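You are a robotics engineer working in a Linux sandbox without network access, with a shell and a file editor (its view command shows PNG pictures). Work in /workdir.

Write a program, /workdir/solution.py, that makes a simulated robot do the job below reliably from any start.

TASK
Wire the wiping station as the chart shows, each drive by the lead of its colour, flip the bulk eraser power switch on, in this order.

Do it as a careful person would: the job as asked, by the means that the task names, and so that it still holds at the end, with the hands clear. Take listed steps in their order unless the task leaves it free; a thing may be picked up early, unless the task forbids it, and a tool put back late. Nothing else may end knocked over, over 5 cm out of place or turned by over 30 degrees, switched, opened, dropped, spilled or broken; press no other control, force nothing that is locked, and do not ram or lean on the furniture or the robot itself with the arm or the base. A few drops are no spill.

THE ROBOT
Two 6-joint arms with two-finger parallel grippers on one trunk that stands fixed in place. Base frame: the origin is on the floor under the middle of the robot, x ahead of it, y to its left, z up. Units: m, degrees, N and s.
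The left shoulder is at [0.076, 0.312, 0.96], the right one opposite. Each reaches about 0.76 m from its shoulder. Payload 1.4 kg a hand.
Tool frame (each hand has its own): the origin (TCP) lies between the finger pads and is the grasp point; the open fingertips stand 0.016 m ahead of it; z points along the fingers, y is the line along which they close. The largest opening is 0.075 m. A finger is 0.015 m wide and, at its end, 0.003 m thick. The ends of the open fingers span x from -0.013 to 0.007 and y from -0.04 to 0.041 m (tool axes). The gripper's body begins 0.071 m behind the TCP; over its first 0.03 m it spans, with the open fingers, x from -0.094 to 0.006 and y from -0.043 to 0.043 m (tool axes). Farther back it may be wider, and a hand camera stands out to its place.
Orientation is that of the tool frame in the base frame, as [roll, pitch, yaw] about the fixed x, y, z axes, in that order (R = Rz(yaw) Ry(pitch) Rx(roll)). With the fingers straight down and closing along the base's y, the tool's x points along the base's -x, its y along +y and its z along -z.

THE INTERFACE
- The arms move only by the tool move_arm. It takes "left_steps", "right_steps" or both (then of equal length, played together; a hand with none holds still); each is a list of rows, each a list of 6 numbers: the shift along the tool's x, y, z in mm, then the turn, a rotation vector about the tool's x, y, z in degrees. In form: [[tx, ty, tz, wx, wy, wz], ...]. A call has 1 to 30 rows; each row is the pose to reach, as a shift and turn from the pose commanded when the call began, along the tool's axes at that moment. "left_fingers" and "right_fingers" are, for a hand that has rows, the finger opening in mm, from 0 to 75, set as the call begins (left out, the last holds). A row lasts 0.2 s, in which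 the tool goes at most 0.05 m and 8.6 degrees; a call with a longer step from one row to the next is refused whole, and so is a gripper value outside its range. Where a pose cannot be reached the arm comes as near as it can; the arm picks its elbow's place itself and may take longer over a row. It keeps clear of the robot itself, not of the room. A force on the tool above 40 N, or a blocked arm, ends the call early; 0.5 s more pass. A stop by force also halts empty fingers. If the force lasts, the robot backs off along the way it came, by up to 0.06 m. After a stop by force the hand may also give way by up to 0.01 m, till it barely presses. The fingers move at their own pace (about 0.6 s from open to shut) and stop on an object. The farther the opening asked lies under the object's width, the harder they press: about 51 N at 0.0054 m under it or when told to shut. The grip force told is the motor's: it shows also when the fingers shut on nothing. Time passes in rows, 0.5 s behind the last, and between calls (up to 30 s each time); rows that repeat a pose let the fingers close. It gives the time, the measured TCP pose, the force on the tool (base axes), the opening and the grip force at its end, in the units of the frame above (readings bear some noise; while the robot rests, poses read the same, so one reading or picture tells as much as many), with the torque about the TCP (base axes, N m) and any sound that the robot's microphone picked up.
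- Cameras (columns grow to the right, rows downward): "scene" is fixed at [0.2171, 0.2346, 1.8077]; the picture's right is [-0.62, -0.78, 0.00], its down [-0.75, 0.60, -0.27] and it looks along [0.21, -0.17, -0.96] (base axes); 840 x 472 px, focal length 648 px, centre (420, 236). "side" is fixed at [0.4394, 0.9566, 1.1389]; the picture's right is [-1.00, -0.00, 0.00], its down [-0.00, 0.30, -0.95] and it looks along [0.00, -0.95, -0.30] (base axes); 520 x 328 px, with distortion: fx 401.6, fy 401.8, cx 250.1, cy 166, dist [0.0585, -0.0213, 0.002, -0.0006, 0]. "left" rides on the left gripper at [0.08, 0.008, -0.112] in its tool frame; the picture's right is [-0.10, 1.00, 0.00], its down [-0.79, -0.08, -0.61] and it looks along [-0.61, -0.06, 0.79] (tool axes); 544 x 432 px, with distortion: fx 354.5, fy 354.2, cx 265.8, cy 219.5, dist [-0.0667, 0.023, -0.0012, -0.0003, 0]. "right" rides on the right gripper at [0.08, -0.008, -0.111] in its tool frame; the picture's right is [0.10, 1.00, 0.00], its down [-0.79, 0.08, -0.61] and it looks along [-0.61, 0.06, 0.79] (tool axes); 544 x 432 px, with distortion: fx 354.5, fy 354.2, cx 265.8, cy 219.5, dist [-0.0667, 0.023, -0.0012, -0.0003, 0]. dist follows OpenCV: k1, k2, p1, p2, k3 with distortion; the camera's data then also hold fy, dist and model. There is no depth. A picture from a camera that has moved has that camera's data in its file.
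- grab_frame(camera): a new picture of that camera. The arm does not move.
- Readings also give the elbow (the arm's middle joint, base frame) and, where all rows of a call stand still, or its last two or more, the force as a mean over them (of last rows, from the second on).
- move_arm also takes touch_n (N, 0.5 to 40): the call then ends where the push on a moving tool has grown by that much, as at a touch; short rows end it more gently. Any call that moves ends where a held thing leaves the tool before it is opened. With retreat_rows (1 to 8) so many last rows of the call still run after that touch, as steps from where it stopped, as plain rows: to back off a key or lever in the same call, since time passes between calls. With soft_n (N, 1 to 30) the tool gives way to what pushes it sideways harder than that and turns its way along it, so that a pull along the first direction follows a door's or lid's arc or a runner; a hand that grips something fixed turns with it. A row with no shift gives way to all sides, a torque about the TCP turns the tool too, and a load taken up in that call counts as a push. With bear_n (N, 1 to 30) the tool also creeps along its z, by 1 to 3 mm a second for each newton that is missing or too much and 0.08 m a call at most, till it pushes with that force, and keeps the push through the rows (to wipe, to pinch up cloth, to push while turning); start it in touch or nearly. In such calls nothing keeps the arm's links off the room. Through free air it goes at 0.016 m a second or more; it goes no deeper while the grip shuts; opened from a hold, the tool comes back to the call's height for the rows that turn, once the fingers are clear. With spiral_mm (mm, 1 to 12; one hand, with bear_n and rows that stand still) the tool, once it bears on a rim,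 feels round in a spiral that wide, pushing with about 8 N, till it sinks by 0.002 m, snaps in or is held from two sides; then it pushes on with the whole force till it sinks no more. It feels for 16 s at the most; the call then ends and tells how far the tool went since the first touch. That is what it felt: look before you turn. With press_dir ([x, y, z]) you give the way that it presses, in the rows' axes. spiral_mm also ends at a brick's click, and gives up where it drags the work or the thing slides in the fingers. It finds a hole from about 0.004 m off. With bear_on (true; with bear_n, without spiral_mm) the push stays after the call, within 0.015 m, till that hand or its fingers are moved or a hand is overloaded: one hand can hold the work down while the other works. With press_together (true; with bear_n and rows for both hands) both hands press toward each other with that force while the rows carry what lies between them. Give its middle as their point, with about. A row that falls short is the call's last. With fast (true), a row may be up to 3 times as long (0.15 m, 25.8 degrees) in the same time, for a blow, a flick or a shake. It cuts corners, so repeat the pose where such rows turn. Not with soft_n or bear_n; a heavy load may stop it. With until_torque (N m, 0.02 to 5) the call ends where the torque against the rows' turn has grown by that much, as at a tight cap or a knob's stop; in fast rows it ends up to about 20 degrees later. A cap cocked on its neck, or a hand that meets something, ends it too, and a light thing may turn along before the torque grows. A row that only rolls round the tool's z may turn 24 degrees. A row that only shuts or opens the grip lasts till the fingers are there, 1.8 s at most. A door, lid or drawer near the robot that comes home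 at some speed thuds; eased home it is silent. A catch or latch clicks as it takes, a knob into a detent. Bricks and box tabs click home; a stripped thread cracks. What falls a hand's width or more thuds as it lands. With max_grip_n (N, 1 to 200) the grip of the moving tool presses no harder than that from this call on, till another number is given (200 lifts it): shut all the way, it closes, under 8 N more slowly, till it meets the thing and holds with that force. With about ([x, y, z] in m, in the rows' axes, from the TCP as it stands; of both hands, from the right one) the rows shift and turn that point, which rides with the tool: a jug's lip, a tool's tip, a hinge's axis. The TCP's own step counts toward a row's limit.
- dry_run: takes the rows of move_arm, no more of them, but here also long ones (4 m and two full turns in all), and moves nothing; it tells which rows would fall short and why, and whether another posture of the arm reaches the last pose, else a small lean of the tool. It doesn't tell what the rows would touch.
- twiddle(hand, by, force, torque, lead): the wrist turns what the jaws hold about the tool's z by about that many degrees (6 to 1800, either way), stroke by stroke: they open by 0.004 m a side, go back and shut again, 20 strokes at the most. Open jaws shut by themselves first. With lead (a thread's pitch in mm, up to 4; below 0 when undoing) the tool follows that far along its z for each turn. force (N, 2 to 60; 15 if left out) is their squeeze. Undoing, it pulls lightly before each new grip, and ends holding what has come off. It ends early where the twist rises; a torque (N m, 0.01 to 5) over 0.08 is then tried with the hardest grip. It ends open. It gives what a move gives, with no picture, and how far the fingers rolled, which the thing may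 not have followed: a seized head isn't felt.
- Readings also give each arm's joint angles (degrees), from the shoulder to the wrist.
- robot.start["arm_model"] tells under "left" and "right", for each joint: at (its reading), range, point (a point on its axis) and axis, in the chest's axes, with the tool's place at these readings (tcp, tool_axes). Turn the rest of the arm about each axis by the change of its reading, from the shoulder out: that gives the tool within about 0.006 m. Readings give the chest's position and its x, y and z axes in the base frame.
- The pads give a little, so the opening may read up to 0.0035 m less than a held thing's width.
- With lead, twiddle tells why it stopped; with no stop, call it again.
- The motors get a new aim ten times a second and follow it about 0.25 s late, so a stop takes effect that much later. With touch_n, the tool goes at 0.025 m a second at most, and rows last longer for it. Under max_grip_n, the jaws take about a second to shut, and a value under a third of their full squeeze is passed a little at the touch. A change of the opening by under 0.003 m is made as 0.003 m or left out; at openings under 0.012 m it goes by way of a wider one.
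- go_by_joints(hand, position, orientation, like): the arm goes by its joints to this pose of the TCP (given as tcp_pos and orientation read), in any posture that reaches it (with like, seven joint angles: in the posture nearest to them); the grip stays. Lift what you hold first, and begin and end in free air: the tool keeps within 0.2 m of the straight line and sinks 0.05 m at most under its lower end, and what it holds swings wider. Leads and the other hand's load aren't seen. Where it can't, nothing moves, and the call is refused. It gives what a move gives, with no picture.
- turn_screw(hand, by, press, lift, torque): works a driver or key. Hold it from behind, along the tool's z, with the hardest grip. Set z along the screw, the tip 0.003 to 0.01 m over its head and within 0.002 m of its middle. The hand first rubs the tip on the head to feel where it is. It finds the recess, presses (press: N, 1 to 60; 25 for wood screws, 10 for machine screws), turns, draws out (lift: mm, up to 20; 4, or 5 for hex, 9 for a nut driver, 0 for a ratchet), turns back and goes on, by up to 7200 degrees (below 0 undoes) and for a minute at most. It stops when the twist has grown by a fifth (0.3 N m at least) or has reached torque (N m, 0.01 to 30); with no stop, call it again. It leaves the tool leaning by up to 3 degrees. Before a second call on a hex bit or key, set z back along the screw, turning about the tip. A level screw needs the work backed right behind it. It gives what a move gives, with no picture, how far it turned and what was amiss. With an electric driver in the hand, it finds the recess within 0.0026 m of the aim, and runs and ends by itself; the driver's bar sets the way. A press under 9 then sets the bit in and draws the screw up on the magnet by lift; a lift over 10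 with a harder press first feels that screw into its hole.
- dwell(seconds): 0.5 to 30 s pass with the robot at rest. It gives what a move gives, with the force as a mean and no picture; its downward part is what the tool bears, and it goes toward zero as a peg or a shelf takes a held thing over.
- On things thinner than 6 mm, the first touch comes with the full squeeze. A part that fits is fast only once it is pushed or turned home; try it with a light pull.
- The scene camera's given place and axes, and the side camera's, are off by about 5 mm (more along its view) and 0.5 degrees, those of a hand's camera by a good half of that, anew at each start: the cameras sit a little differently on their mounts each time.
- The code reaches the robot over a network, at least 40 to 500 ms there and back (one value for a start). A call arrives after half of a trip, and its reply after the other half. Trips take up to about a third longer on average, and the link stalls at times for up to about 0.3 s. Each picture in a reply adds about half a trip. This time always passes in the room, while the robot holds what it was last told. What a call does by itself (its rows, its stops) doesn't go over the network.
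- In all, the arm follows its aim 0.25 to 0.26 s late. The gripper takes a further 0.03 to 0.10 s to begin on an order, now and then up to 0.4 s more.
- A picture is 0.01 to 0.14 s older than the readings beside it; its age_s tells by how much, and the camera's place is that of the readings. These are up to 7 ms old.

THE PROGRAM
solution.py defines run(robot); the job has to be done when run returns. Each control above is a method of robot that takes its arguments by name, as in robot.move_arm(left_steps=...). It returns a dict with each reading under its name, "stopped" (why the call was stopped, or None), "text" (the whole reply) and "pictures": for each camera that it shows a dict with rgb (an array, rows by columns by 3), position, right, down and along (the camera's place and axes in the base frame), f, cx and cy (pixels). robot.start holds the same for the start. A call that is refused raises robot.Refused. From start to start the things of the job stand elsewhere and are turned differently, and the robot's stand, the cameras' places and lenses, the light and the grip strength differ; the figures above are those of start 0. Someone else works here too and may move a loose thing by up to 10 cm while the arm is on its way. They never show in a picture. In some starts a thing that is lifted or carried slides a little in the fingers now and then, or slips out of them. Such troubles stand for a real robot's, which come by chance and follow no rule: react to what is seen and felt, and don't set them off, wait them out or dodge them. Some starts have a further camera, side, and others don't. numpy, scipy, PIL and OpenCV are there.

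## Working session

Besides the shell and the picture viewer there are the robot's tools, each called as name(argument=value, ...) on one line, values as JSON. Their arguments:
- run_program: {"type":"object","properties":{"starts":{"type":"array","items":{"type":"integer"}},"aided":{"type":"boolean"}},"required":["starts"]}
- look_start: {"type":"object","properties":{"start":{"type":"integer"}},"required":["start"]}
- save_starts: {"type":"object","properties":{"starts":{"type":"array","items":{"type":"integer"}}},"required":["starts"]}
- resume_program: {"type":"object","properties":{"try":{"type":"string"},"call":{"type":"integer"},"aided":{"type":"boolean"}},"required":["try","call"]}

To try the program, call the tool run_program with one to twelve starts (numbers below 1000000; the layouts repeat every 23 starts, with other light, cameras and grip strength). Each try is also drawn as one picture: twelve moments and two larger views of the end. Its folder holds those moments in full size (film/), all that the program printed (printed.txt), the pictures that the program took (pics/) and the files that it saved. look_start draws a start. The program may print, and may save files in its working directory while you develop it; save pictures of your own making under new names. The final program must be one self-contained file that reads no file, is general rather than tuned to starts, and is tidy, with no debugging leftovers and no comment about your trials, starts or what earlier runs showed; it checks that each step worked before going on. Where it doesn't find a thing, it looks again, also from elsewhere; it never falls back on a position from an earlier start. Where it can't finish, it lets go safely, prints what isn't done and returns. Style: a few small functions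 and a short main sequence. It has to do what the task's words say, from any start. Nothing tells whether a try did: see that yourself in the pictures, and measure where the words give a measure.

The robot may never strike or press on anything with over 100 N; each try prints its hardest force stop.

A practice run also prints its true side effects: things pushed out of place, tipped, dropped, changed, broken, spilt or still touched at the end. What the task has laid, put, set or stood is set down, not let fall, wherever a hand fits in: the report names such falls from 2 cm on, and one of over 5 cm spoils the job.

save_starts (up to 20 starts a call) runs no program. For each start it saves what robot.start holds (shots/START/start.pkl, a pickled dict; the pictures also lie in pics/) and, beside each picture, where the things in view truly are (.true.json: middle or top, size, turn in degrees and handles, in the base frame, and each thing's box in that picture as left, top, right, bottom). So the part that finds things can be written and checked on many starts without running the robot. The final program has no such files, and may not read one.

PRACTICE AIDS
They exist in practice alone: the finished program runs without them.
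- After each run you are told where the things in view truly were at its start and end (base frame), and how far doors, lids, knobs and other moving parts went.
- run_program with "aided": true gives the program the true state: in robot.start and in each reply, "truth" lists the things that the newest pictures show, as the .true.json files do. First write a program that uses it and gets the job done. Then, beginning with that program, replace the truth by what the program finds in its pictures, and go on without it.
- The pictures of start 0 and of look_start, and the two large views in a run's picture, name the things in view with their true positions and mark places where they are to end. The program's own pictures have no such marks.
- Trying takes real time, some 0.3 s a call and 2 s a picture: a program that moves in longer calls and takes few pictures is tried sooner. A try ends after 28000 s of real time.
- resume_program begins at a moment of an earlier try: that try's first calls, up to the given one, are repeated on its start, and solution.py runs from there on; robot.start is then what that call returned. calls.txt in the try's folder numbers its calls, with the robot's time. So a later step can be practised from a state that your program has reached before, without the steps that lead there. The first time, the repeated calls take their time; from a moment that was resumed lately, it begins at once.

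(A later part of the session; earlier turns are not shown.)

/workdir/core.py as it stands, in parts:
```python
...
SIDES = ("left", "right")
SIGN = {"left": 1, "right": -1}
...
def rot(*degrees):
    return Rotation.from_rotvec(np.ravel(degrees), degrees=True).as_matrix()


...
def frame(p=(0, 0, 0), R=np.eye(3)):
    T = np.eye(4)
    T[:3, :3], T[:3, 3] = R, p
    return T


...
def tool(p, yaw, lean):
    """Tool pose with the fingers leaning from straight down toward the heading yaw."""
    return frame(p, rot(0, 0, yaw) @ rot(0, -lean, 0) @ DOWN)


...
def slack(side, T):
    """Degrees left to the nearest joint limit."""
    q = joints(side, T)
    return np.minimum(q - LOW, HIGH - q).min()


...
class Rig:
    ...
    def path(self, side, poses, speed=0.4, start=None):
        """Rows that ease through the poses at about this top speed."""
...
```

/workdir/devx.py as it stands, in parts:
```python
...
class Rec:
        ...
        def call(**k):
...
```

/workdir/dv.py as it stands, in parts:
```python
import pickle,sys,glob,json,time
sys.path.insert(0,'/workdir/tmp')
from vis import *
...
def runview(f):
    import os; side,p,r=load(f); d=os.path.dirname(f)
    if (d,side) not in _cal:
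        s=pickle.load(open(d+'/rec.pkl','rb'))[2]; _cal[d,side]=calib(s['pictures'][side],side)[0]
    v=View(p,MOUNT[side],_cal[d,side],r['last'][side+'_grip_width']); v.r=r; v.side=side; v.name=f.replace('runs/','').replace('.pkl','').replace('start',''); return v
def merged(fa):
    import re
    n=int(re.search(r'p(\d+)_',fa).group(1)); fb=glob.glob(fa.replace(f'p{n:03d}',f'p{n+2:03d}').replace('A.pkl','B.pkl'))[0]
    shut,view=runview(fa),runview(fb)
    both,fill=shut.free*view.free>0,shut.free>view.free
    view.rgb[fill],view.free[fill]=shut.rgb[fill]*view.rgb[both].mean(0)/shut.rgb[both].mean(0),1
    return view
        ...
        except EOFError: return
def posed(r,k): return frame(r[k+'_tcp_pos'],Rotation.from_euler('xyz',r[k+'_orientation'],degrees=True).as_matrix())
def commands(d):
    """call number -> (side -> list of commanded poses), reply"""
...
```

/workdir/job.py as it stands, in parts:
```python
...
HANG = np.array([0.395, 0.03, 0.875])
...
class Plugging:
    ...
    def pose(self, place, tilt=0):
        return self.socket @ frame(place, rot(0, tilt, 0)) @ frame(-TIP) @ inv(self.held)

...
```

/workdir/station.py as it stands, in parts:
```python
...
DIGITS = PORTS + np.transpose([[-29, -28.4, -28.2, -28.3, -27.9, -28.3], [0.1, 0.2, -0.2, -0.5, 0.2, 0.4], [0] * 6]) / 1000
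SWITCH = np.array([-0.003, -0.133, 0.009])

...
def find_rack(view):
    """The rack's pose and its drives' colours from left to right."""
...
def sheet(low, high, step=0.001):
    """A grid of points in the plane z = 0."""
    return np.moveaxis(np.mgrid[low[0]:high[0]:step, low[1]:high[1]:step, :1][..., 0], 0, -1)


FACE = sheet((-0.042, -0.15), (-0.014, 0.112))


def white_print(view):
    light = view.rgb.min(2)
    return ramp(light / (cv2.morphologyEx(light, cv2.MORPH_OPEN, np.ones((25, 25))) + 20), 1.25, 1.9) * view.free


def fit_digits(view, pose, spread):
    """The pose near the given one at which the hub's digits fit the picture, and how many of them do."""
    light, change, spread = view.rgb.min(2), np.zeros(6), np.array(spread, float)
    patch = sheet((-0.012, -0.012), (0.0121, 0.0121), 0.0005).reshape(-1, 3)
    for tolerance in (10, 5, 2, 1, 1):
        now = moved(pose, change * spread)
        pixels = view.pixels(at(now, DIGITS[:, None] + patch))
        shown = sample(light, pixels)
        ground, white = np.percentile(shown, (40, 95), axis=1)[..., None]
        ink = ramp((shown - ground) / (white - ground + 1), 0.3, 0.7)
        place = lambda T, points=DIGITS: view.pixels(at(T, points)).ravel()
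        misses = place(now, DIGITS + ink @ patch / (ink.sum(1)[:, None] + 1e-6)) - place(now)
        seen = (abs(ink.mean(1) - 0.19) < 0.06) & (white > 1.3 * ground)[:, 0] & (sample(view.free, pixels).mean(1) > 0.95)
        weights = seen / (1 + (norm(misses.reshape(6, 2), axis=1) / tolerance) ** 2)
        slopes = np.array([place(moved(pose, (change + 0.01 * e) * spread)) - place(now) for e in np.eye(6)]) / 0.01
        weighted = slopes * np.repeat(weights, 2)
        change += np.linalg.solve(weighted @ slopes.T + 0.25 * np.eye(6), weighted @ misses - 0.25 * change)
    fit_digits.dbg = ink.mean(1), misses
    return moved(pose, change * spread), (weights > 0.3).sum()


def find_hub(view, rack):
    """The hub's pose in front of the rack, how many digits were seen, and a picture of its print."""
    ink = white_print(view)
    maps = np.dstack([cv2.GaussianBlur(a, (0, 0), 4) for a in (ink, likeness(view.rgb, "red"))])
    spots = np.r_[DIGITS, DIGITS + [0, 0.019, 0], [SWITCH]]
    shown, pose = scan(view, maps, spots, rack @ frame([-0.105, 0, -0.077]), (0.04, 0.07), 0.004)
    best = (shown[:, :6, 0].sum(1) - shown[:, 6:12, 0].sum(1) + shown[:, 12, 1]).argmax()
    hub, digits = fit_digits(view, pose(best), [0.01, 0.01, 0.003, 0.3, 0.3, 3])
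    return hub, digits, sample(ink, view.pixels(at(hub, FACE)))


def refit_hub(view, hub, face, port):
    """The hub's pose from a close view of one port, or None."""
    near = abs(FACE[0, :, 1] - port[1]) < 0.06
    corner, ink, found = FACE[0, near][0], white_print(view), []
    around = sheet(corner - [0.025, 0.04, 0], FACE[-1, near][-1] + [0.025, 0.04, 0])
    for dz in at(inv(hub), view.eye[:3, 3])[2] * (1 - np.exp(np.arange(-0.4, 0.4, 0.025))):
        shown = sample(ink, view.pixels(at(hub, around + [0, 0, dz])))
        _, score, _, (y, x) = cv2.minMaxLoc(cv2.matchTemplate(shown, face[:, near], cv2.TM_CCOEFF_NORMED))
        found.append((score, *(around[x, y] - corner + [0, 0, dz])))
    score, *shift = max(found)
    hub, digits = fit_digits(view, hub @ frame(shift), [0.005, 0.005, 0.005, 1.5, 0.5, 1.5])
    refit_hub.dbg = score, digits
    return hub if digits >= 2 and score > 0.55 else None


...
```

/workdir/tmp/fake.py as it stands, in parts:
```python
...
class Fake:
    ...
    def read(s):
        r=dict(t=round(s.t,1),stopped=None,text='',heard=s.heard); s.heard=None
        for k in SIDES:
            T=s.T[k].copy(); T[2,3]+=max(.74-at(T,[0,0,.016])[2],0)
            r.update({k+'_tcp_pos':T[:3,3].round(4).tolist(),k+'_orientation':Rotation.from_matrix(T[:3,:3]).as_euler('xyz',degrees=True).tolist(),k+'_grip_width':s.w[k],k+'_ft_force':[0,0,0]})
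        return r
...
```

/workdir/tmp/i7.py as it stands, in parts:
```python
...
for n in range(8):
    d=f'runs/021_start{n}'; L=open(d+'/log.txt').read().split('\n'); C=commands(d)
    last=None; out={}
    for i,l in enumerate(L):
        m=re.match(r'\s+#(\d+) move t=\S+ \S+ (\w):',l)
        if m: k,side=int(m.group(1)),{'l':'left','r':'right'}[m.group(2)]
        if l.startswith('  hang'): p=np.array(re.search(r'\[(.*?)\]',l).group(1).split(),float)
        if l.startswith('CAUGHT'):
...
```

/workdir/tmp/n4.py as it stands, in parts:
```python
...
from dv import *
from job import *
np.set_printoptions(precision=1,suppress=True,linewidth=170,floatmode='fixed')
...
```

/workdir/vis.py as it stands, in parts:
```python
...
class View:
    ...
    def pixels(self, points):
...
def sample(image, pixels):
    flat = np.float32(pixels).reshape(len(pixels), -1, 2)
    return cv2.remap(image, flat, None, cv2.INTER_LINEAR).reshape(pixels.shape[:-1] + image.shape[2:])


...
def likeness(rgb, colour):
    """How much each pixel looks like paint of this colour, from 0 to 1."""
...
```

```bash
cd /workdir && cp job.py tmp/job_021.py && cp station.py tmp/station_021.py
python3 - <<'EOF'
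s=open('station.py').read()
a=s.index('FACE = sheet'); b=s.index('def white_print'); s=s[:a]+s[b:]
s=s[:s.index('def refit_hub')].rstrip()+'\n'
s=s.replace("SWITCH = np.array([-0.003, -0.133, 0.009])","SWITCH = np.array([-0.003, -0.1298, 0.009])")
s=s.replace("    fit_digits.dbg = ink.mean(1), misses\n","")
s=s.replace('''"""The hub's pose in front of the rack, how many digits were seen, and a picture of its print."""
    ink = white_print(view)
    maps = np.dstack([cv2.GaussianBlur(a, (0, 0), 4) for a in (ink, likeness(view.rgb, "red"))])''','''"""The hub's pose in front of the rack, and how many of its digits were seen."""
    maps = np.dstack([cv2.GaussianBlur(a, (0, 0), 4) for a in (white_print(view), likeness(view.rgb, "red"))])''')
s=s.replace('''    hub, digits = fit_digits(view, pose(best), [0.01, 0.01, 0.003, 0.3, 0.3, 3])
    return hub, digits, sample(ink, view.pixels(at(hub, FACE)))
''','''    return fit_digits(view, pose(best), [0.01, 0.01, 0.003, 0.3, 0.3, 3])


def switch_lean(view, hub):
    """How far behind the row of ports the red lever's middle shows."""
    around = sheet((-0.03, -0.015), (0.03, 0.015)) + SWITCH * [0, 1, 1]
    red = sample(likeness(view.rgb, "red"), view.pixels(at(hub, around)))
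    return (red * around[..., 0]).sum() / (red.sum() + 1e-6)
''')
open('station.py','w').write(s)
EOF
cat > tmp/n5.py <<'EOF'
import sys; sys.path.insert(0,'/workdir')
from dv import *
from station import *
for f in sorted(glob.glob('runs/021_start*/p*surveyA.pkl')):
    v=merged(f); rack,order,q=find_rack(v); hub,d=find_hub(v,rack)
    around = sheet((-0.03, -0.015), (0.03, 0.015)) + SWITCH * [0, 1, 1]; red = sample(likeness(v.rgb, "red"), v.pixels(at(hub, around)))
    print(v.name,round(q,2),d,round(switch_lean(v,hub)*1000,1),round(red.sum()),((red*around[...,1]).sum()/red.sum()).round(4),at(inv(hub),v.eye[:3,3]).round(2))
EOF
python3 tmp/n5.py; grep -h "hang \[" runs/021_start*/log.txt | head -0; cat > tmp/n6.py <<'EOF'
import sys,re; sys.path.insert(0,'/workdir')
from dv import *
from job import *
np.set_printoptions(precision=0,suppress=True,linewidth=170,floatmode='fixed')
for n in range(8):
    d=f'runs/021_start{n}'; L=open(d+'/log.txt').read().split('\n'); C=commands(d); first=True
    for l in L:
        m=re.match(r'\s+#(\d+) move t=\S+ \S+ (\w):',l)
        if m: k,side=int(m.group(1)),{'l':'left','r':'right'}[m.group(2)]
        if l.startswith('plan'): print(n,l[:90]); first=True
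        if l.startswith('CAUGHT') and .015<float(l.split()[1])<.0166: first=True
        if l.startswith('  hang') and first and 'TRUE' in l:
            first=False; p=np.array(re.search(r'\[(.*?)\]',l).group(1).split(),float); r=C[k][1]
            hold=[s for s in SIDES if r[s+'_grip_width']<.02][0]
            print('     ',hold,r[hold+'_grip_width'],'seen-HANG',(p-HANG)*1000,'seen-holder',(p-r[hold+'_tcp_pos'])*1000,l[l.index('TRUE'):][-12:])
EOF
sed -i 's/^from job import \*/sys.path.insert(0,"\/workdir\/tmp"); HANG=np.array([0.395, 0.03, 0.875])/' tmp/n6.py; python3 tmp/n6.py
```

```text
021_0/p007_lsurveyB 1.08 6 -6.0 250 -0.1307 [-0.24 -0.03  0.26]
021_0/p016_rsurveyB 1.07 6 -7.0 251 -0.1302 [-0.24 -0.04  0.27]
021_1/p007_lsurveyB 1.15 5 -7.5 261 -0.1308 [-0.2   0.02  0.26]
021_1/p016_rsurveyB 0.98 6 -7.5 243 -0.1307 [-0.2  -0.    0.27]
021_2/p007_lsurveyB 0.87 6 -7.1 252 -0.1308 [-0.22  0.01  0.26]
021_2/p016_rsurveyB 0.9 6 -5.3 172 -0.1312 [-0.24 -0.03  0.27]
021_3/p007_lsurveyB 1.2 6 -6.9 257 -0.1307 [-0.22 -0.02  0.26]
021_3/p016_rsurveyB 1.08 6 -6.6 253 -0.1305 [-0.23 -0.03  0.26]
021_4/p007_lsurveyB 1.18 6 -6.9 270 -0.1308 [-0.23 -0.02  0.26]
021_4/p016_rsurveyB 1.12 6 -7.0 234 -0.1306 [-0.23 -0.03  0.26]
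021_5/p007_lsurveyB 1.16 6 -7.2 245 -0.1307 [-0.22 -0.    0.27]
021_5/p016_rsurveyB 1.12 6 -6.7 237 -0.131 [-0.23 -0.02  0.26]
021_6/p007_lsurveyB 0.98 6 -7.1 253 -0.1307 [-0.21 -0.01  0.26]
021_6/p016_rsurveyB 1.09 6 -7.1 260 -0.1308 [-0.22 -0.02  0.27]
021_7/p007_lsurveyB 1.18 6 -6.9 223 -0.1307 [-0.21  0.02  0.27]
021_7/p016_rsurveyB 1.08 6 -7.3 230 -0.1309 [-0.2  -0.01  0.26]
0 plan left yellow [0.365  0.379  0.7545] 0.07800000000000004 0.04 (np.float64(1.86499999999
      left 0.0021 seen-HANG [ 7. 16.  9.] seen-holder [  40.  -33. -207.] .883] y47 t4
      right 0.0161 seen-HANG [-20.   4.  -7.] seen-holder [  -5.   53. -283.] .87] y-59 t9
0 plan left green [0.402  0.266  0.7545] 0.06000000000000003 0.020438621499410697 (np.float6
      left 0.0021 seen-HANG [ 6. 11. -8.] seen-holder [  41.  -38. -244.] 867] y48 t20
      left 0.0021 seen-HANG [  4.  12. -15.] seen-holder [  39.  -36. -251.] 857] y42 t14
      left 0.0021 seen-HANG [ -0.  11. -17.] seen-holder [  36.  -37. -252.] 857] y42 t13
      left 0.0021 seen-HANG [  4.  18. -18.] seen-holder [  40.  -29. -252.] 856] y41 t13
      right 0.0161 seen-HANG [ 50. -45. -13.] seen-holder [  66.    5. -289.] 878] y16 t48
1 plan right white [ 0.392  -0.269   0.7603] 0.07800000000000004 0.04 (np.float64(1.99999999
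      right 0.002 seen-HANG [ 45. -14. -25.] seen-holder [  82.   34. -251.] .85] y-44 t9
      left 0.016 seen-HANG [-15.  -6.  12.] seen-holder [   2.  -54. -263.] 73] y-84 t13
2 plan left green [0.459  0.323  0.7643] 0.08200000000000005 0.04 (np.float64(2.335000000000
      left 0.002 seen-HANG [ 30.  45. -45.] seen-holder [  64.   -3. -257.] .847] y45 t4
      left 0.002 seen-HANG [-21. -19.  19.] seen-holder [  45.  -27. -243.] .894] y38 t4
      right 0.0162 seen-HANG [-19. -27.  -5.] seen-holder [  -3.   20. -280.] 58] y-56 t10
3 plan right white [ 0.36   -0.256   0.7566] 0.08000000000000004 0.03091441492501571 (np.flo
      right 0.002 seen-HANG [ 21. -18. -12.] seen-holder [  58.   32. -237.] 872] y-46 t6
      right 0.002 seen-HANG [ -3.  -7. -18.] seen-holder [  35.   42. -242.] 863] y-44 t4
      left 0.0159 seen-HANG [-18. -10.   1.] seen-holder [  -1.  -56. -274.] .872] y68 t8
4 plan left yellow [0.359  0.363  0.7518] 0.08000000000000004 0.04 (np.float64(1.79500000000
      left 0.0018 seen-HANG [ 6. 26. -0.] seen-holder [  40.  -20. -216.] .876] y50 t4
      right 0.0161 seen-HANG [-22.   6.  -9.] seen-holder [  -6.   54. -283.] 869] y-60 t9
5 plan right white [ 0.37   -0.259   0.7516] 0.08200000000000005 0.04 (np.float64(1.89000000
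      right 0.0017 seen-HANG [ -1. -11.  16.] seen-holder [  35.   38. -207.] 884] y-43 t4
      left 0.0161 seen-HANG [-24.  -8.  -8.] seen-holder [  -7.  -55. -283.] .872] y52 t9
5 plan right orange [ 0.485  -0.258   0.7478] 0.08000000000000004 0.04 (np.float64(2.4250000
6 plan left yellow [0.378  0.318  0.7603] 0.08000000000000004 0.04 (np.float64(1.89000000000
      left 0.0019 seen-HANG [-15.   3.   3.] seen-holder [  18.  -46. -215.] .881] y42 t7
      right 0.016 seen-HANG [-28.  -2.  -7.] seen-holder [ -10.   46. -281.] 862] y-68 t9
7 plan right white [ 0.378  -0.262   0.7692] 0.08200000000000005 0.02946551144372397 (np.flo
      right 0.0021 seen-HANG [  1. -14. -12.] seen-holder [  37.   35. -234.] 862] y-46 t4
      left 0.0164 seen-HANG [-18.   9.   5.] seen-holder [  -1.  -38. -266.] .856] y75 t8
```

```bash
cd /workdir && python3 - <<'EOF'
import sys; sys.path.insert(0,'tmp')
from core import *
GRIP = np.array([-0.0038, 0, 0.0117]); HANG = np.array([0.395, 0.03, 0.875])
def grasp(point, heading, back=0.0, rise=0.0, lean=54):
    return tool(point + rot(0, 0, heading) @ [-back, 0, rise], heading, lean) @ frame(-GRIP)
for s in SIDES:
    for z in (.27,.285,.3,.32):
        print(s,z,[round(slack(s,grasp(HANG+[.003,.035*SIGN[s],z],-h*SIGN[s],lean=l))) for l in (52,60,70) for h in (110,90,70,50,30)])
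    for dz in (.08,-.035):
        print(s,'fork',dz,[round(slack(s,tool(HANG+[0,0,dz],-h*SIGN[s],78)@frame([0,0,.02]))) for h in (130,110,90,70,60,50,30,10,0,-20)])
EOF
```

```text
left 0.27 [-34, -3, 24, 36, 38, -38, 9, 38, 50, 52, -45, 22, 40, 66, 67]
left 0.285 [-35, -12, 20, 32, 34, -39, 4, 34, 46, 48, -47, 20, 40, 64, 65]
left 0.3 [-36, -17, 15, 28, 30, -40, -3, 31, 43, 45, -48, 16, 40, 61, 62]
left 0.32 [-38, -18, 7, 22, 24, -41, -14, 25, 38, 40, -49, 10, 40, 56, 58]
left fork 0.08 [-45, 10, 23, 39, 35, 33, 32, 38, 36, 16]
left fork -0.035 [-30, 10, 23, 19, 13, 9, 9, 17, 25, 16]
right 0.27 [-24, 4, 28, 37, 37, -24, 20, 44, 52, 52, -25, 28, 49, 70, 70]
right 0.285 [-25, -6, 24, 33, 33, -25, 15, 40, 48, 48, -26, 28, 49, 67, 66]
right 0.3 [-26, -7, 18, 29, 28, -26, 9, 36, 45, 44, -27, 28, 49, 63, 63]
right 0.32 [-27, -9, 8, 22, 21, -27, -3, 30, 39, 39, -29, 27, 49, 59, 58]
right fork 0.08 [-43, 12, 30, 46, 43, 41, 43, 43, 31, 13]
right fork -0.035 [-23, 12, 30, 21, 17, 15, 17, 27, 31, 13]
```

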